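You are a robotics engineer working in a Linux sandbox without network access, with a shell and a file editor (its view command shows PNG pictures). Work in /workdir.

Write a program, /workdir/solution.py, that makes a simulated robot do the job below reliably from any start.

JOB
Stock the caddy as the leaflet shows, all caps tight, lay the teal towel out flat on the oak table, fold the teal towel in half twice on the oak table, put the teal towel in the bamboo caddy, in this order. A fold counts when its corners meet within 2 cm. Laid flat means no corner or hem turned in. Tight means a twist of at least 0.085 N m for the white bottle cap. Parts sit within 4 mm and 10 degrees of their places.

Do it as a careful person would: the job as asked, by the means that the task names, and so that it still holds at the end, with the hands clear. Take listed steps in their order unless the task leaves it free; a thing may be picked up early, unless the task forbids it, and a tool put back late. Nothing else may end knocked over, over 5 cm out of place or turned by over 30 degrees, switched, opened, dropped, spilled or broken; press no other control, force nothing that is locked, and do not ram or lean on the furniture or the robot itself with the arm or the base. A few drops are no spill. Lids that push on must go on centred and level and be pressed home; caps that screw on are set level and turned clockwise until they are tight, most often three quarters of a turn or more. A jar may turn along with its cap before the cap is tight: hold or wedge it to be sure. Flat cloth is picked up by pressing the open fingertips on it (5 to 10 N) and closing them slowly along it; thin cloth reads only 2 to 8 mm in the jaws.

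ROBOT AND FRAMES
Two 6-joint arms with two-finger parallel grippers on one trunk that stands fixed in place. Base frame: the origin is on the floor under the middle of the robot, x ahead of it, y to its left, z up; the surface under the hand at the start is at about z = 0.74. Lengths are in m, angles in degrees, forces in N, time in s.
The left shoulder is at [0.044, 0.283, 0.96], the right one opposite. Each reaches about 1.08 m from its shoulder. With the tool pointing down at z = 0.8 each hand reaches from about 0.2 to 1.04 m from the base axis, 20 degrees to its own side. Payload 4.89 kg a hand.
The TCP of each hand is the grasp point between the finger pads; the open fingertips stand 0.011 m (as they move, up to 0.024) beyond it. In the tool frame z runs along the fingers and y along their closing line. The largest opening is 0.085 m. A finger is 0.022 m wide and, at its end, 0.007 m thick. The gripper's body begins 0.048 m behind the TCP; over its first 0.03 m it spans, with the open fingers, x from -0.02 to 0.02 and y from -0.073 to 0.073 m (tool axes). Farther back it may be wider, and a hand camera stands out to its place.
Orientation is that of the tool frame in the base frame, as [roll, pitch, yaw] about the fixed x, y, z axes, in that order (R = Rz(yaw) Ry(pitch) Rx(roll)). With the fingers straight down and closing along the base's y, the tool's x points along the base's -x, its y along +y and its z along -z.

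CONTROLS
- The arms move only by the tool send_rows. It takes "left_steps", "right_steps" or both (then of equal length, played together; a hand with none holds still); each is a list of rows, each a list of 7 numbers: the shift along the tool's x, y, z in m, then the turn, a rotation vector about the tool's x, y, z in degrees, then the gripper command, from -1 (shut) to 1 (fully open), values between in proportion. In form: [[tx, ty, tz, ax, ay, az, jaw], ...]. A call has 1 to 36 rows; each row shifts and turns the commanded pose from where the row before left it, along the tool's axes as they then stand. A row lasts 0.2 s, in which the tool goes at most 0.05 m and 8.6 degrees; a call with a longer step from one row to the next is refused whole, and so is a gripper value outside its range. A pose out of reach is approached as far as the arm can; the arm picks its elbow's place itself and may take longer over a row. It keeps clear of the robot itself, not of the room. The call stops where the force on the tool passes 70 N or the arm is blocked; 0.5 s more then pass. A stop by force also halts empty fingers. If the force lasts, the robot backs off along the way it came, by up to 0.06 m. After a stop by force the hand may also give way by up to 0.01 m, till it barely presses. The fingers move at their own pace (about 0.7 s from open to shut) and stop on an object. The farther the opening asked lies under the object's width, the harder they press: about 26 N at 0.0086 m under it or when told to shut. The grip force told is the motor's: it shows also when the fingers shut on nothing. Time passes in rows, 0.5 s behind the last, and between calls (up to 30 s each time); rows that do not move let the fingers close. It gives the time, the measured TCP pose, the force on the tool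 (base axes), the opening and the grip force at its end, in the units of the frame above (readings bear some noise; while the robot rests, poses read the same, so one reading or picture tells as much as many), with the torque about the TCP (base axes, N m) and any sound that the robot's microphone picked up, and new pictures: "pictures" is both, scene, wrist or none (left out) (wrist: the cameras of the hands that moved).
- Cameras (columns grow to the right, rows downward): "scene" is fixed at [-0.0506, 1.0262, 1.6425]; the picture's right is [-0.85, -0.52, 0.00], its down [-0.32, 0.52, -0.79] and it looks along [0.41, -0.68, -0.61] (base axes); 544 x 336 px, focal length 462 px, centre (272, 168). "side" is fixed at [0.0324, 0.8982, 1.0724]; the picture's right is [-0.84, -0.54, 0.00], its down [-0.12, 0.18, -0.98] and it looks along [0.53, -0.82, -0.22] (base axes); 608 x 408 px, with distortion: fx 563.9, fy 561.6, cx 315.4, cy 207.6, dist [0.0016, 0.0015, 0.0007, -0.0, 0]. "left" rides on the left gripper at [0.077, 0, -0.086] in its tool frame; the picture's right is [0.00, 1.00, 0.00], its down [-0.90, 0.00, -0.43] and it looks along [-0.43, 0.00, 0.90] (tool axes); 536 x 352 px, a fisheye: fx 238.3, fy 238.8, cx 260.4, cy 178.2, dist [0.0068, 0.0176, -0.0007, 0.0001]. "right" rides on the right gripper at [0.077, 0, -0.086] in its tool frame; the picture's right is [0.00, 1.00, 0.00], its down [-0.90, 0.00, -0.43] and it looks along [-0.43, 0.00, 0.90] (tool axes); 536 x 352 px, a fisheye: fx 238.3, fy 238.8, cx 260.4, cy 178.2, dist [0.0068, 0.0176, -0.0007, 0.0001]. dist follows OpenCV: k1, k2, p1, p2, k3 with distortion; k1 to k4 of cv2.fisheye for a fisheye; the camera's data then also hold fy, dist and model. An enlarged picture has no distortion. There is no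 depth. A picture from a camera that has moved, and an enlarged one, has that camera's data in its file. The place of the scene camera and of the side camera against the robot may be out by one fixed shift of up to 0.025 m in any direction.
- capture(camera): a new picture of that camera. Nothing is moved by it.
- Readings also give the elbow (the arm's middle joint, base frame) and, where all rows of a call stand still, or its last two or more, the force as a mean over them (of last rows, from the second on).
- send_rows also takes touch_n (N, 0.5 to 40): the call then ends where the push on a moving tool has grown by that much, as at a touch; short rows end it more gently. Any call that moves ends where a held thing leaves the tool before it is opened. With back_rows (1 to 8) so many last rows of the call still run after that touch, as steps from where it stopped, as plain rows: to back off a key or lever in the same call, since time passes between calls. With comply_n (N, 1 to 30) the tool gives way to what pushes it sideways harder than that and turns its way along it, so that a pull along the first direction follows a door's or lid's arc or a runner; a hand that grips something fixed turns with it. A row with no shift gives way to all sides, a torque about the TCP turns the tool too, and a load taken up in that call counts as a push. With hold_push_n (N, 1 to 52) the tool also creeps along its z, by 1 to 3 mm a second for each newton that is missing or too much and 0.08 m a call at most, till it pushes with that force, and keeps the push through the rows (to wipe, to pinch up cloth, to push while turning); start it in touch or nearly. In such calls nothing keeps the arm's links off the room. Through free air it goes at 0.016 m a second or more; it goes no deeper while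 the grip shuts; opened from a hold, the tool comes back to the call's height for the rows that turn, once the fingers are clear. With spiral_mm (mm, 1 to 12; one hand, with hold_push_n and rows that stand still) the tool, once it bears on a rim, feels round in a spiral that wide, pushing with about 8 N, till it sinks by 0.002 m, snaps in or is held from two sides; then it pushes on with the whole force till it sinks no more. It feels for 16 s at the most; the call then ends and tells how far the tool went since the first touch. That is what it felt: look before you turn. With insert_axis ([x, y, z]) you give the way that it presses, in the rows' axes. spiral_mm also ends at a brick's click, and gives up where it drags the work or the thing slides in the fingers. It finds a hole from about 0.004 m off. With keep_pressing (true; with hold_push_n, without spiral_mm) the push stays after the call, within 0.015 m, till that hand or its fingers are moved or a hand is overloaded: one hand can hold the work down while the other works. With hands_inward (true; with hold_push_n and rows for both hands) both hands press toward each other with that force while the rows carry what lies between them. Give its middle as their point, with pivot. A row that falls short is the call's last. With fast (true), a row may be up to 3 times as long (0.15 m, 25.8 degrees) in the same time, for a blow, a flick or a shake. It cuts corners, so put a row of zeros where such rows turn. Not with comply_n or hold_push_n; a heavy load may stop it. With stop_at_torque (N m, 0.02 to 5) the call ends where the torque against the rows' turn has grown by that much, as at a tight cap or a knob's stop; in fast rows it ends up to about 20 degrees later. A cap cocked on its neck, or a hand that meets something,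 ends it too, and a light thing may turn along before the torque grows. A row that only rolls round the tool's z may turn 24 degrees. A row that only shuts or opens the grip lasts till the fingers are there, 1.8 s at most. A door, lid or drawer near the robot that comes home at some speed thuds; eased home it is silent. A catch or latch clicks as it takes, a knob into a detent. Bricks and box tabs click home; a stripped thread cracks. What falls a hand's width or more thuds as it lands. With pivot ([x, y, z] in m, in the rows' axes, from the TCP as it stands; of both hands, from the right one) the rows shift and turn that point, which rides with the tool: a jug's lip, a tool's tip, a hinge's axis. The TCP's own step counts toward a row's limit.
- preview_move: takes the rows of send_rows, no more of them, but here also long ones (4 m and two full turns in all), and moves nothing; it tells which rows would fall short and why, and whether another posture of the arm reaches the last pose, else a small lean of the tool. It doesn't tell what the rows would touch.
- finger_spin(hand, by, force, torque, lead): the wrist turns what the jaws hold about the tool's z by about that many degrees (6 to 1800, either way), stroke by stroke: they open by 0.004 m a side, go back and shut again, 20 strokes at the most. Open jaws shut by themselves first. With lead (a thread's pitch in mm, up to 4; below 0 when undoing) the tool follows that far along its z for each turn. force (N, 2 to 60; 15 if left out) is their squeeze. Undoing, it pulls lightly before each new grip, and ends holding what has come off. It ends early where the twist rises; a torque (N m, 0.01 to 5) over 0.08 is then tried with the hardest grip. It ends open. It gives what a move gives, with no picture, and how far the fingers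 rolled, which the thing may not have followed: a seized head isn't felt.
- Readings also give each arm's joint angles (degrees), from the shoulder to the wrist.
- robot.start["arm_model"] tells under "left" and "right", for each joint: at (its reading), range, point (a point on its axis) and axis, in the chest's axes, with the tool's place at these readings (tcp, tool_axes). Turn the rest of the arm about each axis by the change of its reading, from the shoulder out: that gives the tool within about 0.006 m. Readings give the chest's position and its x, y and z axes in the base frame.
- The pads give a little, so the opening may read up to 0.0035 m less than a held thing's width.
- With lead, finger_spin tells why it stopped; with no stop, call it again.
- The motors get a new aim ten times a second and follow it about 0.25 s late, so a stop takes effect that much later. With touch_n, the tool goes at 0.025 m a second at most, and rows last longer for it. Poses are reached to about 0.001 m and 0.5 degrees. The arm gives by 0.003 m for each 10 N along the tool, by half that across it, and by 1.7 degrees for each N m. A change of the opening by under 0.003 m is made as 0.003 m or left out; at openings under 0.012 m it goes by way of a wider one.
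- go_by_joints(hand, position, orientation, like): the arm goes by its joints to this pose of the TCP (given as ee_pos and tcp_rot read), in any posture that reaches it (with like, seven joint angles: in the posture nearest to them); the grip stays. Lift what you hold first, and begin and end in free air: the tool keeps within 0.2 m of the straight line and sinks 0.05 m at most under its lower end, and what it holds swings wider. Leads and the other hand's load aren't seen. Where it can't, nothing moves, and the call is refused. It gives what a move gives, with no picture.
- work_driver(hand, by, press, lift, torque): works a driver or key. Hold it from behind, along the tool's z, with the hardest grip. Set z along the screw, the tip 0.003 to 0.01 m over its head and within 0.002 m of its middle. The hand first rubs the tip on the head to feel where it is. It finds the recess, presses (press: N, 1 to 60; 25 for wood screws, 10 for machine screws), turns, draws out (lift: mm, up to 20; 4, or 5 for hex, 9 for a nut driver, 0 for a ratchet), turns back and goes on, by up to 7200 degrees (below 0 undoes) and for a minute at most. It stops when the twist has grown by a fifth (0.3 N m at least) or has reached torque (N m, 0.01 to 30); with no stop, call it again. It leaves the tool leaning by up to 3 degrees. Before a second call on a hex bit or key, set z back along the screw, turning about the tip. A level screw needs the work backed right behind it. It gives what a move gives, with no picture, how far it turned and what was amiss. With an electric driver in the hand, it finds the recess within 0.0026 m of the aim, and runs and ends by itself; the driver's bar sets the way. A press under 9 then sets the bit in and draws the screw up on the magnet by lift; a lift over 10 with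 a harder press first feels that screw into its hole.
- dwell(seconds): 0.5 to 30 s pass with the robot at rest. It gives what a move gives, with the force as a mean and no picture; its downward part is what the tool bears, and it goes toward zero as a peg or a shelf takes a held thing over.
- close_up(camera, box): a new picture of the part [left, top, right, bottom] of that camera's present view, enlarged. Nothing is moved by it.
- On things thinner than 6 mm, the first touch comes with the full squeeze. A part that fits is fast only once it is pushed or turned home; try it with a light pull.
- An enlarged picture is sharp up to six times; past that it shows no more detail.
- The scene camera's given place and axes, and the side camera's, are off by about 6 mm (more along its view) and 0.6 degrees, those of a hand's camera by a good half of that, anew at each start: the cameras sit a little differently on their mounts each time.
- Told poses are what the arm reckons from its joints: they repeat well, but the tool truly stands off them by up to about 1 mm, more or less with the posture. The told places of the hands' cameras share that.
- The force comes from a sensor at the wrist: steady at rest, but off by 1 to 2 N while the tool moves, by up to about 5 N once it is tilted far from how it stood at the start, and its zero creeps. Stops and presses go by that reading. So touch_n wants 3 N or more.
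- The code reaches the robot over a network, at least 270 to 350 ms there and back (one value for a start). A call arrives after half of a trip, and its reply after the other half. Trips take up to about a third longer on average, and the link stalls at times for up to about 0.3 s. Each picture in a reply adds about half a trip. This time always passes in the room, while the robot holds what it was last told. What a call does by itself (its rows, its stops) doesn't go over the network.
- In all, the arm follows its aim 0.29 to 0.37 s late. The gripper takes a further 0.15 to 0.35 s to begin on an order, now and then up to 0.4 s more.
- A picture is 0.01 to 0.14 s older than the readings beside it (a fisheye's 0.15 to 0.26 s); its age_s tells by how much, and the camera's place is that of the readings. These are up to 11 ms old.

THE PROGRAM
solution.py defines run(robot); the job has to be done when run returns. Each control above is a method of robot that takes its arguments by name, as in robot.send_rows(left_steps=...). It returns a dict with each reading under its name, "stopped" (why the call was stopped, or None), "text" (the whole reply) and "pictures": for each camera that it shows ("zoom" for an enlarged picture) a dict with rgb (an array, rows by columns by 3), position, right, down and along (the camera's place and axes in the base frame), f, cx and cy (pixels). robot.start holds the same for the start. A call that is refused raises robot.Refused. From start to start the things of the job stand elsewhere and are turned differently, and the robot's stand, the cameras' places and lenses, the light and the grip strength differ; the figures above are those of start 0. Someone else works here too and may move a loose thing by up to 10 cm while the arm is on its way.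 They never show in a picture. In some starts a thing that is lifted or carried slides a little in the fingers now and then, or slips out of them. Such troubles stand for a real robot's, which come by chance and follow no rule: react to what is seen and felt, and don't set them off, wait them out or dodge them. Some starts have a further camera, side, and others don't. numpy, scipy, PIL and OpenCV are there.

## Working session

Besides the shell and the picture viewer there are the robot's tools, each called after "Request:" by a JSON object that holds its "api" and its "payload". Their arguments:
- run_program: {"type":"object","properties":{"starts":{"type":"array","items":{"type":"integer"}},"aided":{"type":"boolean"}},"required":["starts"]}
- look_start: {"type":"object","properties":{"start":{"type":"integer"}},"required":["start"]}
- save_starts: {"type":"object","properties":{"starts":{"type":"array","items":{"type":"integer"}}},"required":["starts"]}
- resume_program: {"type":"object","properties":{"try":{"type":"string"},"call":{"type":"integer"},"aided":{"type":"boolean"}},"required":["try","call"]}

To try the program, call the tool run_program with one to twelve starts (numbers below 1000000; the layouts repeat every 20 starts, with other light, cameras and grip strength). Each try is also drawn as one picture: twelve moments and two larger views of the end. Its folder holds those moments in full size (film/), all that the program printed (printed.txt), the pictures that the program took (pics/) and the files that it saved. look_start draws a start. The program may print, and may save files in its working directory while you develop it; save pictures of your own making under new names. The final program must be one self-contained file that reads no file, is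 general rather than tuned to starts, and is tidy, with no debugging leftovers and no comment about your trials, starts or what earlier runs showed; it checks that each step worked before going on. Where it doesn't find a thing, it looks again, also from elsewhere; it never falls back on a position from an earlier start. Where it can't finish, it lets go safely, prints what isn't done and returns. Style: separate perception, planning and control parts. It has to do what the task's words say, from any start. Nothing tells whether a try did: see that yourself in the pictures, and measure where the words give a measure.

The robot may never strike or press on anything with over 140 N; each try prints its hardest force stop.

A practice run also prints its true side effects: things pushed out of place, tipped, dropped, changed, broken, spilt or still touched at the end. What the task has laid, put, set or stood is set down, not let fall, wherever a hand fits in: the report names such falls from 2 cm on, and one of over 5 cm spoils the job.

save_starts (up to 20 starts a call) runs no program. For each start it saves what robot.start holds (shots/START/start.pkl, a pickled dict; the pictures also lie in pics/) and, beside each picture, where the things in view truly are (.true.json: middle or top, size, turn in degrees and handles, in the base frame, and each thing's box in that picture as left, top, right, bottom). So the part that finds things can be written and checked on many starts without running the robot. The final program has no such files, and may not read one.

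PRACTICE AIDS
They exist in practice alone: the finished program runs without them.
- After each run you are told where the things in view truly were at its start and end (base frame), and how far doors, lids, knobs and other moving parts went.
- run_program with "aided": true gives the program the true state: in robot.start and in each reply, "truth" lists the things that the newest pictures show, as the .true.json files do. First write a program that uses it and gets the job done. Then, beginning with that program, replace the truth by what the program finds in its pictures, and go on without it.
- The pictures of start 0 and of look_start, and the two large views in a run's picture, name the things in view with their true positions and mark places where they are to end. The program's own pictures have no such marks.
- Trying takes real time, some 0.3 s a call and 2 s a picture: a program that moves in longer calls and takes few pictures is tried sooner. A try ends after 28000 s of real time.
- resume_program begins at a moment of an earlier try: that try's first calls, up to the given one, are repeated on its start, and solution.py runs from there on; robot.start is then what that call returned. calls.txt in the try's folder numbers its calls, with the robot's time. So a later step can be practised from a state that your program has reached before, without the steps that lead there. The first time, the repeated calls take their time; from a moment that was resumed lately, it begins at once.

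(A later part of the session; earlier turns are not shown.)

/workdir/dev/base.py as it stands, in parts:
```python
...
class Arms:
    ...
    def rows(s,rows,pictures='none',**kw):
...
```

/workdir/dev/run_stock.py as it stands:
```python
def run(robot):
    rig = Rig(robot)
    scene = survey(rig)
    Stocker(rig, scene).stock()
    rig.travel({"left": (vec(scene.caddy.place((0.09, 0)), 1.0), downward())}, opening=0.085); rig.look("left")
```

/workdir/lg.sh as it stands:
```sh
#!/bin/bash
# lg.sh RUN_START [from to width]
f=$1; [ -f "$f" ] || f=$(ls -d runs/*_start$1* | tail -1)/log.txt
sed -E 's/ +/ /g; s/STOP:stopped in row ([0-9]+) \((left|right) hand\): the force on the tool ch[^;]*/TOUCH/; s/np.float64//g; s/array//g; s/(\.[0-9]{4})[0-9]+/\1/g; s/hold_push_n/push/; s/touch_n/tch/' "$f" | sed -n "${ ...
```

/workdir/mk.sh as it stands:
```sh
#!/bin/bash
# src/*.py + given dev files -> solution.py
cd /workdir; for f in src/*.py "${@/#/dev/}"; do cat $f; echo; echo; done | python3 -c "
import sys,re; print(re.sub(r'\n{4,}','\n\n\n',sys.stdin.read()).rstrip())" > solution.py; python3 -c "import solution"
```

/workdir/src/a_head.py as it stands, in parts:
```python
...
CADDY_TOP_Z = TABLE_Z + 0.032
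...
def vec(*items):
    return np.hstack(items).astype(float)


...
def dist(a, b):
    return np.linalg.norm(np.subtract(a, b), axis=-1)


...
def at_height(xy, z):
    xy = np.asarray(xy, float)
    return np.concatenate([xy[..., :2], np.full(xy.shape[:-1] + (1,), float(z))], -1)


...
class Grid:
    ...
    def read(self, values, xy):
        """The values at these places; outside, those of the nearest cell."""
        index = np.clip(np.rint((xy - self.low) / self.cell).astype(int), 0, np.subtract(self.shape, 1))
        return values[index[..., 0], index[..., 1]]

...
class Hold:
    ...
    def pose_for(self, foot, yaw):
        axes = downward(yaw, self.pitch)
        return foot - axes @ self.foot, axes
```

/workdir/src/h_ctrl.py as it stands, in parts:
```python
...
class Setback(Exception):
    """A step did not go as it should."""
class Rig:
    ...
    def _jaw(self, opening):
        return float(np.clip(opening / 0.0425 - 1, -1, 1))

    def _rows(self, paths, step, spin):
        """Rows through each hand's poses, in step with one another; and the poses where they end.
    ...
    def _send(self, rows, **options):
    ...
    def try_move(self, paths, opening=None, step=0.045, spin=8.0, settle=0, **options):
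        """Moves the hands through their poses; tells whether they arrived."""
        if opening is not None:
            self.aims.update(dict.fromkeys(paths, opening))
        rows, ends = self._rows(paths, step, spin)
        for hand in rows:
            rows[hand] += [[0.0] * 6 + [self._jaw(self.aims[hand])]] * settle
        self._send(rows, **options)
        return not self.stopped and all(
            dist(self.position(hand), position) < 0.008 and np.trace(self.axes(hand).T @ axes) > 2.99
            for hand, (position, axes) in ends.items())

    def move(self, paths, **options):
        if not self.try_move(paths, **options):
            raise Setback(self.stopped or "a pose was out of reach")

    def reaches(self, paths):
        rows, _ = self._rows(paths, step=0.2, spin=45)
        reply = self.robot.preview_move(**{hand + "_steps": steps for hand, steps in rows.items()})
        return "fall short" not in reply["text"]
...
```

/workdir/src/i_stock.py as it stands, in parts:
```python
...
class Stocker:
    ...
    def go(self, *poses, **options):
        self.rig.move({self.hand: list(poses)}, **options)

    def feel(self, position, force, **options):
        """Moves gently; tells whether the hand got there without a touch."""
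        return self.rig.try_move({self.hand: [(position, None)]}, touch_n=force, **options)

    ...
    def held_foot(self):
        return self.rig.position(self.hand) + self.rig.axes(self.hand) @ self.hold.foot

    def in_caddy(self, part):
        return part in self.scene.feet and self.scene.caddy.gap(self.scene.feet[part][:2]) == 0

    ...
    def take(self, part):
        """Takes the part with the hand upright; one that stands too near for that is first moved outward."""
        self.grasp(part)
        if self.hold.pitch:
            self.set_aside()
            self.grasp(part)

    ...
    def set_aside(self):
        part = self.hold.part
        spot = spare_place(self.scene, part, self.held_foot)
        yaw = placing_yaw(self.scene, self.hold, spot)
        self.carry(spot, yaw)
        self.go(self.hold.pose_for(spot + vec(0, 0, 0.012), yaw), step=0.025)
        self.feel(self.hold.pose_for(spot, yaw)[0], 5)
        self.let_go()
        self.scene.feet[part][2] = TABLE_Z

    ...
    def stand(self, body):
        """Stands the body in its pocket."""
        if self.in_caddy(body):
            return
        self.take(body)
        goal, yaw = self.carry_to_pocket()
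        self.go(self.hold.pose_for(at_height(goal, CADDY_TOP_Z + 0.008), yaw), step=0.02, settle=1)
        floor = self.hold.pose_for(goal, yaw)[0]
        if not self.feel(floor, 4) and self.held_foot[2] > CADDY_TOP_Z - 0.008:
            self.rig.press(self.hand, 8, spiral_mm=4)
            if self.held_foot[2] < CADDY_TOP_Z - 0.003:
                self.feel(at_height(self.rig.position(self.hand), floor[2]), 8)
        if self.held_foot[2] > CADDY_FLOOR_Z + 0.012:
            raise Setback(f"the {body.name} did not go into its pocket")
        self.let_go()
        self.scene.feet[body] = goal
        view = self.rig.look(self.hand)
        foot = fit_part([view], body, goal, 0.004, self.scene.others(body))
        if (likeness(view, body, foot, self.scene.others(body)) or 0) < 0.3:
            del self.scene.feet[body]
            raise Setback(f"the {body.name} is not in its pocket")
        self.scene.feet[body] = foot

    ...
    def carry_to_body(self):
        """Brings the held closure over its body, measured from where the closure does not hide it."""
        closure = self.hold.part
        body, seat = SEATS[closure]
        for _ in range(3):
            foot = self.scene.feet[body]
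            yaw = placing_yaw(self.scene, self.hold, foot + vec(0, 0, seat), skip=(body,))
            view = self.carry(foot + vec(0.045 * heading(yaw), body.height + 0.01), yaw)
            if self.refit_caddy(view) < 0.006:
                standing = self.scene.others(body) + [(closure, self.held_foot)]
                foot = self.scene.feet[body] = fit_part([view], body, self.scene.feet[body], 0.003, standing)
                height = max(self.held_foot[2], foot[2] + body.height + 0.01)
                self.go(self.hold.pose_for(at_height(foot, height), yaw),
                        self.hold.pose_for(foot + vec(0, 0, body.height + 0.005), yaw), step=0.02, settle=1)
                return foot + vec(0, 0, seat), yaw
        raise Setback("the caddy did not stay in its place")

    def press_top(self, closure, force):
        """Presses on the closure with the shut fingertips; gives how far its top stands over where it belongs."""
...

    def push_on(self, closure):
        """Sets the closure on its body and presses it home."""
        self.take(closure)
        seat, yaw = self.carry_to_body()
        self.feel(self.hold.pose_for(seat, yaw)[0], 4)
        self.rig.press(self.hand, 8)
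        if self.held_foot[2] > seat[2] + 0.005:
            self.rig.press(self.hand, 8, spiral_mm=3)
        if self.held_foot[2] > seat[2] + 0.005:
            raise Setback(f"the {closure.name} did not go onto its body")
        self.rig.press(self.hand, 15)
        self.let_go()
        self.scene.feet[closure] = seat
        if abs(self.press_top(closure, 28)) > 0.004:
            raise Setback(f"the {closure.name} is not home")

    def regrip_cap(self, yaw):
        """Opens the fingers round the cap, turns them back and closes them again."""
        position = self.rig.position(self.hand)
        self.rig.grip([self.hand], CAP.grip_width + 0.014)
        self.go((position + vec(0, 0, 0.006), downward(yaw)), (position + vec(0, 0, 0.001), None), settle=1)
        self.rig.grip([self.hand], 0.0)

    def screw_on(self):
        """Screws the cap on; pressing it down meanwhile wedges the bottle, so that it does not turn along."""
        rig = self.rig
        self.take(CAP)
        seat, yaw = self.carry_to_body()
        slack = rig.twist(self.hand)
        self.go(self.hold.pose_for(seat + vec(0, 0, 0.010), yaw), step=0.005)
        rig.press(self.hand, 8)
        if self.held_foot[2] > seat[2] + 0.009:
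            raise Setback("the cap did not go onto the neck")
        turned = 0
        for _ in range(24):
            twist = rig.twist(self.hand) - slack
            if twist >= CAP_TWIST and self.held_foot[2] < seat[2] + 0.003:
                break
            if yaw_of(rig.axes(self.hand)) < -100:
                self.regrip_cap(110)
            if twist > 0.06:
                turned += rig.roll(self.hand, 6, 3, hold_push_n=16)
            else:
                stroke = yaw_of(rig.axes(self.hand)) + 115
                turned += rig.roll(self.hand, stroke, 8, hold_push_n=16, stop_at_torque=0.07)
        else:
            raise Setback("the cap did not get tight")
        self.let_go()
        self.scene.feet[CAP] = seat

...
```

```bash
cd /workdir; for s in 30 34 37 39; do echo "--- $s"; ./lg.sh $s | grep -E "PRINT|== (st|push|scr)|HOLD|left the|heard|moved (inf|0.0[1-9]|0.[1-9])" | head -32 | cut -c1-150; done
```

```text
--- 30
== stand brush
 HOLD brush in [-0.2 0. 60.2] fit [-0.8 0. 60.7] p0.0 centre [-0.8 0. 13.7] true [-0.8 0.7 13.2] 0 like 0.39
 HOLD brush in [-0.8 0. 60.7] fit [-1.1 0. 61.5] p-0.5 centre [-1.4 0. 14.5] true [-0.2 0.3 13.1] 0 like 0.41
== stand jar
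 HOLD jar in [-0. 0. 54.9] fit [ 0.3 0. 54.1] p0.0 centre [ 0.3 0. 20.9] true [ 0.7 0.8 21.9] 0 like 0.73
 HOLD jar in [ 0.3 0. 54.1] fit [ 0.3 0. 53.9] p0.0 centre [ 0.3 0. 20.7] true [ 0.2 0.4 21.3] 0 like 0.72
== stand bottle
 HOLD bottle in [ 0.1 0. 67.9] fit [-0. 0. 67.8] p0.0 centre [-0. 0. 16.8] true [ 0.8 -0.1 16.9] 0 like 0.72
 HOLD bottle in [-0. 0. 67.8] fit [-0. 0. 66.8] p0.7 centre [ 0.5 0. 15.8] true [ 0.5 -0. 16.9] 0 like 0.73
== push_on cover
 HOLD cover in [ 0.1 0. 30.1] fit [-1.2 0. 31.3] p0.0 centre [-1.2 0. 17.8] true [-0. 0.4 16.1] 1 like 0.85
 HOLD cover in [-1.2 0. 31.3] fit [-1.3 0. 31.7] p-2.8 centre [-1.9 0. 18.2] true [ 0.8 0. 16.6] 0 like 0.84
81 t145 l [0.6848 0.0551 0.8552] y-0 F[-0.5, -0.4, 14.5] T0.0 w0.0268 g22.3 push=15 heard: snap
PRINT setback: a pose was out of reach
== push_on cover
 HOLD cover in [ 0.2 0. 30.5] fit [-0.8 0. 31.1] p0.0 centre [-0.8 0. 17.6] true [ 0.8 -0.3 16.5] 0 like 0.89
 HOLD cover in [-0.8 0. 31.1] fit [-0.7 0. 30.7] p1.2 centre [-0.4 0. 17.2] true [ 1.1 -0. 16.6] 0 like 0.87
PRINT setback: a pose was out of reach
== push_on cover
 HOLD cover in [-0.1 0. 29.5] fit [-1.3 0. 30.2] p0.0 centre [-1.3 0. 16.7] true [-0.2 0.5 15.5] 0 like 0.86
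 HOLD cover in [-1.3 0. 30.2] fit [-0.4 0. 31.5] p-12.2 centre [-3.3 0. 18.3] true [ 0.3 0.4 16.3] 1 like 0.84
PRINT setback: the cover did not go onto its body
 HOLD cover in [-1.3 0. 30.2] fit [ 1. 0. 29.7] p-16.6 centre [-2.8 0. 16.8] true [-0.2 -0.1 15.4] 5 like 0.86
--- 34
== stand brush
 HOLD brush in [-0.1 -0. 60.3] fit [-1.4 0. 61.3] p0.0 centre [-1.4 0. 14.3] true [-0.3 -0.3 13.3] 0 like 0.37
 HOLD brush in [-1.4 0. 61.3] fit [-1.4 0. 61.7] p-0.2 centre [-1.6 0. 14.7] true [ 0.2 -0.3 13.2] 0 like 0.35
== stand jar
 HOLD jar in [-0.2 -0. 55.2] fit [-0.2 0. 54.8] p0.0 centre [-0.2 0. 21.6] true [ 0.8 -0.1 22.2] 0 like 0.76
 HOLD jar in [-0.2 0. 54.8] fit [-0.5 0. 54.6] p0.2 centre [-0.3 0. 21.4] true [ 0.5 0.2 22.4] 0 like 0.73
== stand bottle
 HOLD bottle in [-0.3 -0. 69. ] fit [-0.4 0. 68.9] p0.0 centre [-0.4 0. 17.9] true [ 0.4 -0.4 18. ] 0 like 0.77
 HOLD bottle in [-0.4 0. 68.9] fit [-1.5 0. 68.7] p0.7 centre [-0.8 0. 17.7] true [ 0.3 0.1 18. ] 1 like 0.74
== push_on cover
 HOLD cover in [-0.8 0. 30.1] fit [-1.7 0. 30.5] p0.0 centre [-1.7 0. 17. ] true [ 0.2 -0.1 16.1] 1 like 0.89
 HOLD cover in [-1.7 0. 30.5] fit [-1.9 0. 31.4] p-3.1 centre [-2.7 0. 17.9] true [ 0.3 0.5 16.4] 0 like 0.87
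81 t136 l [0.4591 0.1658 0.855 ] y16 F[-1.0, 0.6, 12.7] T0.01 w0.0269 g41.3 push=15 heard: snap
PRINT setback: a pose was out of reach
== push_on cover
 HOLD cover in [ 0.3 -0. 29.5] fit [-1.3 0. 30.2] p0.0 centre [-1.3 0. 16.7] true [ 0.7 -0.2 15.5] 0 like 0.83
 HOLD cover in [-1.3 0. 30.2] fit [-0.2 0. 31.4] p-12.7 centre [-3.2 0. 18.2] true [ 0.4 0.4 16.4] 0 like 0.83
PRINT setback: a pose was out of reach
== push_on cover
 HOLD cover in [-0. 0. 30.4] fit [-1. 0. 30.4] p0.0 centre [-1. 0. 16.9] true [ 0.6 -0. 16.4] 0 like 0.82
 HOLD cover in [-1. 0. 30.4] fit [ 0. 0. 31.7] p-12.4 centre [-2.9 0. 18.5] true [ 0.5 -0.1 16.3] 0 like 0.78
PRINT setback: a pose was out of reach
== push_on cover
 HOLD cover in [-0.3 0. 30. ] fit [-0.9 0. 30.1] p0.0 centre [-0.9 0. 16.6] true [ 1.5 0.3 16. ] 0 like 0.82
 HOLD cover in [-0.9 0. 30.1] fit [ 0.1 0. 31.3] p-12.2 centre [-2.8 0. 18.1] true [ 0.7 0.1 15.5] 0 like 0.83
PRINT setback: a pose was out of reach
--- 37
== stand brush
 HOLD brush in [ 0.5 -0. 60.1] fit [-0.5 0. 61.6] p0.0 centre [-0.5 0. 14.6] true [ 0.7 -0.6 13.1] 1 like 0.41
 HOLD brush in [-0.5 0. 61.6] fit [-0.7 0. 61.8] p0.0 centre [-0.7 0. 14.8] true [ 1. -0.5 13.3] 0 like 0.39
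== stand jar
 HOLD jar in [ 0.4 -0. 55. ] fit [ 0.5 0. 54.3] p0.0 centre [ 0.5 0. 21. ] true [ 1.4 -0.5 22. ] 0 like 0.76
 HOLD jar in [ 0.5 0. 54.3] fit [ 0.5 0. 54.1] p0.0 centre [ 0.5 0. 20.8] true [ 0.9 -0.8 22.6] 0 like 0.73
== stand bottle
 HOLD bottle in [-14.8 0. 68.4] fit [-14.4 0. 67.9] p15.0 centre [-1.2 0. 18.6] true [-1.1 -0.5 19.3] 0 like 0.85
 HOLD bottle in [-14.4 0. 67.9] fit [-14.2 0. 67.7] p15.0 centre [-1. 0. 18.4] true [-0.6 0.2 19.5] 0 like 0.84
 HOLD bottle in [ 0.2 -0. 68.1] fit [ 0.6 0. 67.3] p0.0 centre [ 0.6 0. 16.3] true [ 0.9 -0.4 17.1] 0 like 0.74
 HOLD bottle in [ 0.6 0. 67.3] fit [ 0.4 0. 68.2] p-0.5 centre [-0.1 0. 17.2] true [ 1.1 -0.6 17.9] 1 like 0.76
== push_on cover
 HOLD cover in [-0.3 0. 30.2] fit [-1.4 0. 30.8] p0.0 centre [-1.4 0. 17.3] true [ 0.4 -0.7 16.2] 1 like 0.83
 HOLD cover in [-1.4 0. 30.8] fit [-1.4 0. 31.2] p-3.1 centre [-2.2 0. 17.8] true [ 0.8 -0.4 16.8] 1 like 0.85
99 t158 l [0.4821 0.1619 0.8551] y8 F[-1.4, 0.7, 13.7] T0.01 w0.0276 g33.1 push=15 heard: snap
PRINT setback: a pose was out of reach
== push_on cover
 HOLD cover in [-0.3 -0. 30.1] fit [-1.4 0. 30.6] p0.0 centre [-1.4 0. 17.1] true [ 0.6 -0.8 16.1] 0 like 0.83
 HOLD cover in [-1.4 0. 30.6] fit [-1.4 0. 31.4] p-4.0 centre [-2.3 0. 17.9] true [ 0.5 -0.9 16.1] 0 like 0.87
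PRINT setback: a pose was out of reach
== push_on cover
 HOLD cover in [-0.3 0. 30.5] fit [-1.4 0. 30.9] p0.0 centre [-1.4 0. 17.4] true [ 1.1 -0.7 16.5] 0 like 0.82
 HOLD cover in [-1.4 0. 30.9] fit [-1.1 0. 31.3] p-3.7 centre [-2. 0. 17.8] true [ 0.4 -1. 16.8] 0 like 0.86
PRINT setback: the cover did not go onto its body
 HOLD cover in [-1.4 0. 30.9] fit [-0.1 0. 30.6] p-7.6 centre [-1.9 0. 17.2] true [ 0.7 -0.6 16. ] 5 like 0.84
--- 39
== stand brush
 HOLD brush in [ 0.1 0. 60.3] fit [-0.6 0. 60.8] p0.0 centre [-0.6 0. 13.8] true [-0.2 -0.1 13.3] 0 like 0.30
 HOLD brush in [-0.6 0. 60.8] fit [-0.5 0. 61. ] p-0.2 centre [-0.7 0. 14. ] true [ 0.7 0. 13.5] 0 like 0.37
== stand jar
 HOLD jar in [-0.8 -0. 55.2] fit [-0.1 0. 53.9] p0.0 centre [-0.1 0. 20.7] true [-0.1 -0.4 22.2] 0 like 0.72
 HOLD jar in [-0.1 0. 53.9] fit [-1. 0. 52.8] p1.1 centre [-0.3 0. 19.6] true [ 0.4 0.2 21.8] 0 like 0.20
== stand bottle
 HOLD bottle in [-14.9 -0. 68.8] fit [-14.4 0. 68.5] p15.0 centre [-1.2 0. 19.2] true [-0.9 -0.5 19.7] 0 like 0.82
 HOLD bottle in [-14.4 0. 68.5] fit [-14.5 0. 68.2] p15.2 centre [-1.1 0. 19. ] true [-0.6 -0. 20. ] 0 like 0.83
 HOLD bottle in [-0.4 -0. 68. ] fit [-0.8 0. 67.4] p0.0 centre [-0.8 0. 16.4] true [ 0.5 -0.2 17. ] 0 like 0.70
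 HOLD bottle in [-0.8 0. 67.4] fit [-0.8 0. 67. ] p0.4 centre [-0.4 0. 16. ] true [ 0.5 0.1 17.1] 0 like 0.73
== push_on cover
 PART cover [0.686 0.1793 0.74 ] moved inf err [ 1. -0.7] like None
 HOLD cover in [ 0.1 0. 30.4] fit [-1.8 0. 31.8] p0.0 centre [-1.8 0. 18.3] true [-0.1 -0.2 16.4] 0 like 0.82
 HOLD cover in [-1.8 0. 31.8] fit [-0.5 0. 31. ] p-9.9 centre [-2.8 0. 17.7] true [-0.3 -0.7 16.1] 1 like 0.79
113 t184 l [0.5455 0.2529 0.8552] y10 F[-0.8, -0.6, 12.8] T0.02 w0.0265 g34.2 push=15 heard: snap
PRINT setback: a pose was out of reach
== push_on cover
 HOLD cover in [-0.6 0. 30.4] fit [-1.4 0. 30.6] p0.0 centre [-1.4 0. 17.1] true [ 0.3 0.4 16.4] 0 like 0.84
 HOLD cover in [-1.4 0. 30.6] fit [ 0.2 0. 30.7] p-11.7 centre [-2.6 0. 17.5] true [-0.3 0.3 16.2] 1 like 0.75
PRINT setback: the cover did not go onto its body
 HOLD cover in [-1.4 0. 30.6] fit [-0. 0. 29.] p-6.5 centre [-1.6 0. 15.6] true [-0.8 -0.2 16. ] 3 like 0.87
```

```bash
cd /workdir; python3 - <<'EOF'
import re
p='src/h_ctrl.py'; s=open(p).read()
s=s.replace('''        rows, ends = self._rows(paths, step, spin)
        for hand in rows:
            rows[hand] += [[0.0] * 6 + [self._jaw(self.aims[hand])]] * settle
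        self._send(rows, **options)
        return not self.stopped and all(
            dist(self.position(hand), position) < 0.008 and np.trace(self.axes(hand).T @ axes) > 2.99
            for hand, (position, axes) in ends.items())
''','''        rows, ends = self._rows(paths, step, spin)
        for hand in rows:
            rows[hand] += [[0.0] * 6 + [self._jaw(self.aims[hand])]] * settle
        self._send(rows, **options)
        if not self.stopped and 0.004 < self._miss(ends) < 0.02:
            # An arm that was pressing on something ends short by as much as it had given.
            self._send(self._rows({hand: [end] for hand, end in ends.items()}, step, spin)[0], **options)
        return not self.stopped and self._miss(ends) < 0.008

    def _miss(self, poses):
        """How far the hands stand from these poses; a turn counts as the shift it gives a point 0.08 m away."""
        return max(max(dist(self.position(hand), position),
                       0.08 * Rotation.from_matrix(self.axes(hand).T @ axes).magnitude())
                   for hand, (position, axes) in poses.items())
''')
open(p,'w').write(s)

p='src/i_stock.py'; s=open(p).read()
s=s.replace('''        self.go(self.hold.pose_for(spot + vec(0, 0, 0.012), yaw), step=0.025)
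        self.feel(self.hold.pose_for(spot, yaw)[0], 5)
''','''        self.feel(self.hold.pose_for(spot, yaw)[0], 5)
''')
s=s.replace('''        self.go(self.hold.pose_for(at_height(goal, CADDY_TOP_Z + 0.008), yaw), step=0.02, settle=1)
        floor''','''        self.go(self.hold.pose_for(at_height(goal, self.held_foot[2]), yaw), step=0.02, settle=1)
        floor''')
s=s.replace('''                self.go(self.hold.pose_for(at_height(foot, height), yaw),
                        self.hold.pose_for(foot + vec(0, 0, body.height + 0.005), yaw), step=0.02, settle=1)
''','''                self.go(self.hold.pose_for(at_height(foot, height), yaw), step=0.02, settle=1)
''')
s=s.replace('''    def push_on(self, closure):
        """Sets the closure on its body and presses it home."""
        self.take(closure)
''','''    def set_on(self, closure):
        self.take(closure)
''')
s=s.replace('''        self.scene.feet[closure] = seat
        if abs(self.press_top(closure, 28)) > 0.004:
            raise Setback(f"the {closure.name} is not home")
''','''        self.scene.feet[closure] = seat

    def push_on(self, closure):
        """Sets the closure on its body and presses it home."""
        if not self.in_caddy(closure):
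            self.set_on(closure)
        proud = self.press_top(closure, 28)
        if proud > 0.003:
            proud = self.press_top(closure, 40)
        if abs(proud) > 0.003:
            del self.scene.feet[closure]
            raise Setback(f"the {closure.name} is not home")
''')
s=s.replace('''        self.go(self.hold.pose_for(seat + vec(0, 0, 0.010), yaw), step=0.005)
        rig.press''','''        self.feel(self.hold.pose_for(seat + vec(0, 0, 0.006), yaw)[0], 4)
        rig.press''')
open(p,'w').write(s)
EOF
./mk.sh run_stock.py dbg.py; cat dev/tw.py dev/exp015.py
```

```text
L=0.30
def teal(rgb):
    im=cv2.GaussianBlur(rgb.astype(np.float32),(0,0),0.8)+4
    Lg=np.log(im); a=Lg[...,1]-Lg[...,0]; b=Lg[...,2]-Lg[...,1]
    return (a>0.12)&(b<0.04+0.05*a)&(b>-0.3)&(im.max(2)>25), a
def outline(pic,c,half=0.3,z=TZ+0.004):
    o=ortho(pic,c,half,z); m,a=teal(o)
    m=cv2.morphologyEx(m.astype(np.uint8),cv2.MORPH_OPEN,np.ones((3,3),np.uint8))
    cs,_=cv2.findContours(m,cv2.RETR_EXTERNAL,cv2.CHAIN_APPROX_NONE)
    k=max(cs,key=cv2.contourArea)[:,0].astype(float); n=len(o)
    P=np.c_[c[0]-(k[:,1]-n/2+.5)*0.001,c[1]-(k[:,0]-n/2+.5)*0.001]
    from scipy.ndimage import gaussian_filter1d
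    P=gaussian_filter1d(P,1.5,axis=0,mode='wrap')
    if np.sum(P[:,0]*np.roll(P[:,1],-1)-P[:,1]*np.roll(P[:,0],-1))<0: P=P[::-1]
    P=np.vstack([P,P[:1]]); s=np.r_[0,np.cumsum(np.linalg.norm(np.diff(P,axis=0),axis=1))]
    t=np.arange(0,s[-1],0.002)
    return np.c_[np.interp(t,s,P[:,0]),np.interp(t,s,P[:,1])],o
def cross2(a,b): return a[...,0]*b[...,1]-a[...,1]*b[...,0]
def area(P): return 0.5*cross2(P,np.roll(P,-1,0)).sum()
def turning(P,near,far):
    a=np.roll(P,near,0)-np.roll(P,far,0); b=np.roll(P,-far,0)-np.roll(P,-near,0)
    return np.degrees(np.arctan2(cross2(a,b),(a*b).sum(1)))
def vertices(P):
    T=turning(P,0,12); Tn=turning(P,2,8); Tf=turning(P,3,18); n=len(P); out=[]
    for i in range(n):
        if T[i]>35 and T[i]>=T[np.arange(i-10,i+11)%n].max():
            inward=unit(unit(P[(i+14)%n]-P[i])+unit(P[i-14]-P[i]))
            out.append(dict(i=i,p=P[i],near=Tn[i],far=Tf[i],inward=inward,doubt=(abs(Tn[i]-88)+abs(Tf[i]-90))/60))
    return out
def hem_pairs(P):
    vs=vertices(P); n=len(P); T=turning(P,0,10); out=[]
    for a in vs:
        for b in vs:
            if a is b: continue
            m=(b['i']-a['i'])%n; s=m*0.002; d=np.linalg.norm(a['p']-b['p'])
            if d<0.13 or s>0.5: continue
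            mid=T[(a['i']+np.arange(12,m-11))%n]
            kink=max(0,np.abs(mid).max()-20)/60
            cost=max(0,0.27-s)/0.1+max(0,s-0.31)/0.05+kink+min(a['doubt'],b['doubt'])+0.5*min(max(a['doubt'],b['doubt']),1.2)
            out.append((cost,a,b,s))
    return sorted(out,key=lambda x:x[0])
def quad(P):
    vs=sorted(vertices(P),key=lambda v:v['doubt'])[:4]
    if len(vs)<4: return None
    vs.sort(key=lambda v:v['i']); n=len(P); C=[]
    for v in vs:
        ls=[]
        for sg in(-1,1):
            q=P[(v['i']+sg*np.arange(3,16))%n]; m=q.mean(0); d=np.linalg.svd(q-m)[2][0]; ls.append((m,d))
        (m1,d1),(m2,d2)=ls; C.append(m1+d1*cross2(m2-m1,d2)/cross2(d1,d2))
    return np.array(C)
def draw(o,c,P,name,pts=(),truth=None):
    o=o.copy(); n=len(o); px=lambda p:(int((c[1]-p[1])*1000+n/2),int((c[0]-p[0])*1000+n/2))
    for v in vertices(P): cv2.putText(o,'%d/%d'%(v['near'],v['far']),px(v['p']),0,0.4,(0,0,0),1)
    for p in pts: cv2.circle(o,px(p),5,(255,0,0),2)
    if truth is not None:
        for k,p in enumerate(truth): cv2.circle(o,px(p),2,(255,255,0),-1)
    save(name,o)
def yaw_for(d,pref=0):
    y=np.degrees(np.arctan2(d[1],d[0]))-90
    return (y-pref+90)%180-90+pref
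def pinch2(A,G,w=0.04,push=6):
    A.path({h:[(V(*p,TZ+0.11),down(y),w),(V(*p,TZ+0.036),None,None)] for h,(p,y) in G.items()})
    for h,(p,y) in G.items():
        A.go(h,V(*p,TZ+0.01),touch_n=4)
        A.grip(h,0,hold_push_n=push)
        if A.width(h)>0.0015 and A.st[h+'_gripper_force']<15:
            A.grip(h,0.02); A.grip(h,0)
    return all(A.width(h)>0.0015 for h in G)
def let_go(A,hs,w=0.04,up=0.07):
    A.path({h:[(None,None,w)] for h in hs})
    A.path({h:[(A.pos(h)+V(0,0,up),None,None)] for h in hs})
class Towel:
    def __init__(s,A):
        s.A=A; s.n=0
        if not any(t['name']=='oak table' for t in A.st.get('truth',[])): A.cap('right')
        T=[t for t in A.st['truth'] if t['name']=='oak table'][0]['top']
        cad=[t for t in A.st['truth'] if t['name']=='bamboo caddy' and 'top' in t][0]
        s.tray=V(*cad['top']); s.cyaw=cad['yaw']
        s.c=V(max(0.47,T[0]-0.34+0.19),(T[1]-0.57+s.tray[1]-0.12)/2)
    def look(s,c=None,z=1.12,half=0.3,zz=0.004):
        A=s.A; c=s.c if c is None else c
        A.path({'right':[(V(c[0],c[1],z),down(0),0.085)],'left':[(V(0.45,0.15,1.05),down(0),0.085)]})
        pic=A.cap('right'); s.pic=pic; s.tr=tc(A); s.lc=c
        s.P,s.o=outline(pic,c,half,TZ+zz); print('area',area(s.P)/L/L); return s.P
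    def show(s,pts=()):
        s.n+=1; draw(s.o,s.lc,s.P,'o%02d.png'%s.n,pts,s.tr)
    def drag_in(s,P):
        A=s.A; m=P.mean(0); 
        if P[:,1].min()>s.c[1]-0.15: return False
        d=V(0,1); vs=vertices(P); v=max(vs,key=lambda v:v['p']@d*10-0.5*v['doubt']); s.show([v['p']])
        p=v['p']+0.028*v['inward']
        pinch2(A,{'right':(p,yaw_for(v['inward']))})
        A.path({'right':[(A.pos('right')+V(0,0,0.03),None,None),(V(p[0],s.c[1]+0.13,TZ+0.055),None,None),(V(p[0],s.c[1]+0.14,TZ+0.032),None,None)]},step=0.025)
        let_go(A,['right']); return True
    def spread(s,a,b,sep):
        A=s.A; u=V(0.4,0.9)
        if a['p']@u<b['p']@u: a,b=b,a
        s.show([a['p'],b['p']])
        ang=np.degrees(np.arctan2(*(a['p']-b['p'])[::-1]))-90
        G={h:(v['p']+0.028*v['inward'],yaw_for(v['inward'],ang*0.5)) for h,v in(('left',a),('right',b))}
        print('G',G,ang)
        if not pinch2(A,G):
            let_go(A,G); return
        d=np.linalg.norm(G['left'][0]-G['right'][0]); x1=s.c[0]+L/2-0.02; x0=max(x1-0.41,0.25); y=s.c[1]; top=TZ+0.38
        sg={'left':1,'right':-1}
        A.path({h:[(V(*G[h][0],TZ+0.2),None,None),(V(x0+0.08,y+sg[h]*d/2,top),down(G[h][1]-ang),None)] for h in G},step=0.03)
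        A.path({h:[(V(x0+0.08,y+sg[h]*0.19,top),None,None)] for h in G},touch_n=3,step=0.01)
        d=A.pos('left')[1]-A.pos('right')[1]; print('taut at',d); A.cap('right'); tc(A)
        d-=0.025
        W=[(x0,top),(x1-0.06,TZ+0.06),(x1,TZ+0.032)]
        A.path({h:[(V(x,y+sg[h]*d/2,z),None,None) for x,z in W] for h in G},step=0.025)
        let_go(A,G)
    def flatten(s):
        P=s.look(V(*s.A.towel()['centre'][:2]),zz=0.01)
        if s.drag_in(P): P=s.look(zz=0.008)
        for k in range(4):
            C=quad(P)
            if C is not None:
                sd=np.linalg.norm(C-np.roll(C,1,0),axis=1); print('quad',C.tolist(),sd)
                if sd.min()>0.27 and area(P)>0.93*L*L: s.show(C); return C
            prs=hem_pairs(P); print([(round(c,2),round(x,3)) for c,a,b,x in prs[:4]])
            if k==3: s.show(); break
            s.spread(*prs[0][1:]); P=s.look()
    def fold1(s,C,a=0.008,b=0.022,pitch=0,short=0.0,zend=0.012):
        A=s.A; o=np.argsort(C[:,0]); near=C[o[:2]]; far=C[o[2:]]; near=near[np.argsort(-near[:,1])]; far=far[np.argsort(-far[:,1])]
        G={};E={}
        for k,h in enumerate(('left','right')):
            f=unit(near[k]-far[k]); i=unit(far[1-k]-far[k]); j=unit(near[1-k]-near[k])
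            G[h]=(far[k]+a*f+b*i,yaw_for(i)); E[h]=near[k]-(a+short)*f+(b+0.008)*j
        if not pinch2(A,G): return
        tc(A)
        def wp(h,t,z):
            R=down(G[h][1],-pitch*t); return (V(*(G[h][0]+(E[h]-G[h][0])*t),TZ+z)-0.024*R[:,2],R,None)
        W=[(0.12,0.048),(0.35,0.10),(0.55,0.115),(0.8,0.07)]
        A.path({h:[wp(h,t,z) for t,z in W] for h in G},step=0.02,pictures='wrist'); tc(A)
        A.path({h:[wp(h,1,zend)] for h in G},step=0.015,pictures='wrist'); tc(A)
        A.path({h:[(None,None,0.04)] for h in G},pictures='wrist'); tc(A)
        A.path({h:[(A.pos(h)-A.R(h)[:,2]*0.07,None,None)] for h in G})
    def fold2(s,C,mode):
        A=s.A; o=np.argsort(C[:,1]); a=C[o[:2]].mean(0); b=C[o[2:]].mean(0); f=unit(b-a); h='right'
        ins=0.02; p=a+ins*f; e=b-ins*f
        if not pinch2(A,{h:(p,yaw_for(f if mode else V(-f[1],f[0])))},w=0.045,push=8): return
        W=[(0.12,0.045),(0.35,0.095),(0.55,0.11),(0.8,0.07)]
        A.path({h:[(V(*(p+(e-p)*t),TZ+0.027+z),None,None) for t,z in W]},step=0.02,pictures='wrist'); tc(A)
        A.go(h,V(*e,TZ+0.045),step=0.015,pictures='wrist'); tc(A)
        let_go(A,[h])
    def foldA(s,C,w=0.034,ins=0.024,tilt=0,zend=0.014,endin=0.036,turn=90):
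        A=s.A; o=np.argsort(C[:,0]); near=C[o[:2]]; far=C[o[2:]]; near=near[np.argsort(-near[:,1])]; far=far[np.argsort(-far[:,1])]
        G={};E={};S={};D={};sg={'left':-1,'right':1}
        for k,h in enumerate(('left','right')):
            f=unit(near[k]-far[k]); i=unit(far[1-k]-far[k]); j=unit(near[1-k]-near[k]); d=unit(f+i); D[h]=unit(j-f)
            G[h]=(far[k]+ins*d,yaw_for(d)); S[h]=far[k]+(ins+w/2-0.003)*d; E[h]=near[k]+endin*D[h]
        if not pinch2(A,G,w): return
        tc(A)
        def wp(h,t,z):
            R=Rot.from_rotvec(V(D[h][1],-D[h][0],0)*tilt*t,degrees=True).as_matrix()@down(G[h][1]+sg[h]*turn*t)
            return (V(*(S[h]+(E[h]-S[h])*t),TZ+z)-0.024*R[:,2],R,None)
        W=[(0.02,0.015),(0.12,0.048),(0.35,0.10),(0.55,0.115),(0.8,0.07)]
        A.path({h:[wp(h,t,z) for t,z in W] for h in G},step=0.02); tc(A)
        A.path({h:[wp(h,1,zend)] for h in G},step=0.015,pictures='wrist'); tc(A)
        A.path({h:[(None,None,0.04)] for h in G},pictures='wrist'); tc(A)
        A.path({h:[(A.pos(h)-A.R(h)[:,2]*0.07,None,None)] for h in G})
    def foldB(s,C,mode=90,w=0.04,ins=0.018,t0=0,t1=50,zend=0.024,endin=0.036,across=0.5):
        A=s.A; o=np.argsort(C[:,1]); e0=C[o[:2]]; e1=C[o[2:]]; e0=e0[np.argsort(e0[:,0])]; e1=e1[np.argsort(e1[:,0])]
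        a=e0[0]+across*(e0[1]-e0[0]); b=e1[0]+across*(e1[1]-e1[0]); f=unit(b-a); h='right'
        p=a+ins*f; e=b-endin*f; y=yaw_for(f if mode else V(-f[1],f[0]),-20)
        def wp(t,z,ta):
            R=Rot.from_rotvec(V(-f[1],f[0],0)*(t0+(t1-t0)*ta),degrees=True).as_matrix()@down(y)
            return (V(*(p+(e-p)*t),TZ+z)-0.024*R[:,2],R,None)
        if not pinch2(A,{h:(p,y)},w=w,push=7): return
        tc(A)
        W=[(0.08,0.025,0),(0.18,0.055,.1),(0.38,0.10,.4),(0.58,0.115,.7),(0.8,0.08,1)]
        A.path({h:[wp(*x) for x in W]},step=0.02); tc(A)
        A.path({h:[wp(1,zend,1)]},step=0.015,pictures='wrist'); tc(A)
        A.cap('left')
        A.go(h,None,None,0.025,pictures='wrist'); tc(A)
        A.go(h,A.pos(h)-A.R(h)[:,2]*0.07)
def lean(f,deg): return Rot.from_rotvec(V(-f[1],f[0],0)*deg,degrees=True).as_matrix()
def tip(p,z,R): return V(p[0],p[1],TZ+z)-0.024*R[:,2]
def carry(A,G,E,f,t1,zend,peak=0.115):
    W=[(0.06,0.025,0),(0.18,0.055,.1),(0.38,0.10,.4),(0.58,peak,.7),(0.8,0.08,1)]
    def wp(h,t,z,ta):
        R=lean(f,t1*ta)@down(G[h][1]); return (tip(G[h][0]+(E[h]-G[h][0])*t,z,R),R,None)
    A.path({h:[wp(h,*x) for x in W] for h in G},step=0.02); tc(A)
    A.path({h:[wp(h,1,zend,1)] for h in G},step=0.015,pictures='wrist'); tc(A)
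    A.path({h:[(None,None,0.025)] for h in G},pictures='wrist'); tc(A)
    A.path({h:[(A.pos(h)-A.R(h)[:,2]*0.07,None,None)] for h in G})
def run(robot):
    A=Arms(robot); T=Towel(A)
    P=T.look(); C=quad(P)
    o=np.argsort(C[:,0]); near=C[o[:2]]; far=C[o[2:]]; near=near[np.argsort(-near[:,1])]; far=far[np.argsort(-far[:,1])]
    f=unit(near.mean(0)-far.mean(0)); G={}
    for k,h in enumerate(('left','right')):
        G[h]=(near[k]-0.02*f+0.022*unit(near[1-k]-near[k]),yaw_for(f,(-90,90)[k]))
    pinch2(A,G); 
    d=0.30-0.044; y=-0.35; xF=0.36; sg={'left':1,'right':-1}
    def both(W,**kw): A.path({h:[(V(x,y+sg[h]*d/2,TZ+0.024+z),down(-90*sg[h]),None) for x,z in W] for h in G},**kw); return tc(A)
    both([(0.38,0.08),(0.40,0.2),(xF-0.02,0.285)],step=0.03)
    both([(xF+0.01,0.268),(xF+0.06,0.258),(xF+0.11,0.235),(xF+0.15,0.17),(xF+0.15,0.125)],step=0.02,pictures='wrist')
    c=both([(xF+0.10,0.09)],step=0.02)[:,:2]
    m=c[[0,1]].mean(0); j=unit(c[0]-c[1]); f=V(-j[1],j[0]); print(m,j,f)
    E={h:m+sg[h]*j*d/2-0.030*f for h in G}
    A.path({h:[(V(*(E[h]-0.02*f),TZ+0.024+0.045),down(yaw_for(f,-90*sg[h])),None),(V(*E[h],TZ+0.024+0.014),None,None)] for h in G},step=0.015,pictures='wrist'); tc(A)
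    A.path({h:[(None,None,0.03)] for h in G},pictures='wrist'); tc(A)
    A.path({h:[(A.pos(h)+V(0,0,0.07),None,None)] for h in G})
    P=T.look(V(0.42,-0.36),z=0.95); T.show(); C=quad(P)
    o=np.argsort(C[:,1]); a=C[o[:2]].mean(0); b=C[o[2:]].mean(0); f=unit(b-a); h='right'
    G={h:(a+0.027*f,yaw_for(f,0))}
    pinch2(A,G,0.04,8); A.cap(h); c1=tc(A); sh=(c1-T.tr)[[0,3],:2].mean(0)
    carry(A,G,{h:b+sh-0.045*f},f,50,0.03)
    P=T.look(V(0.40,-0.29),z=0.9); T.show()
```

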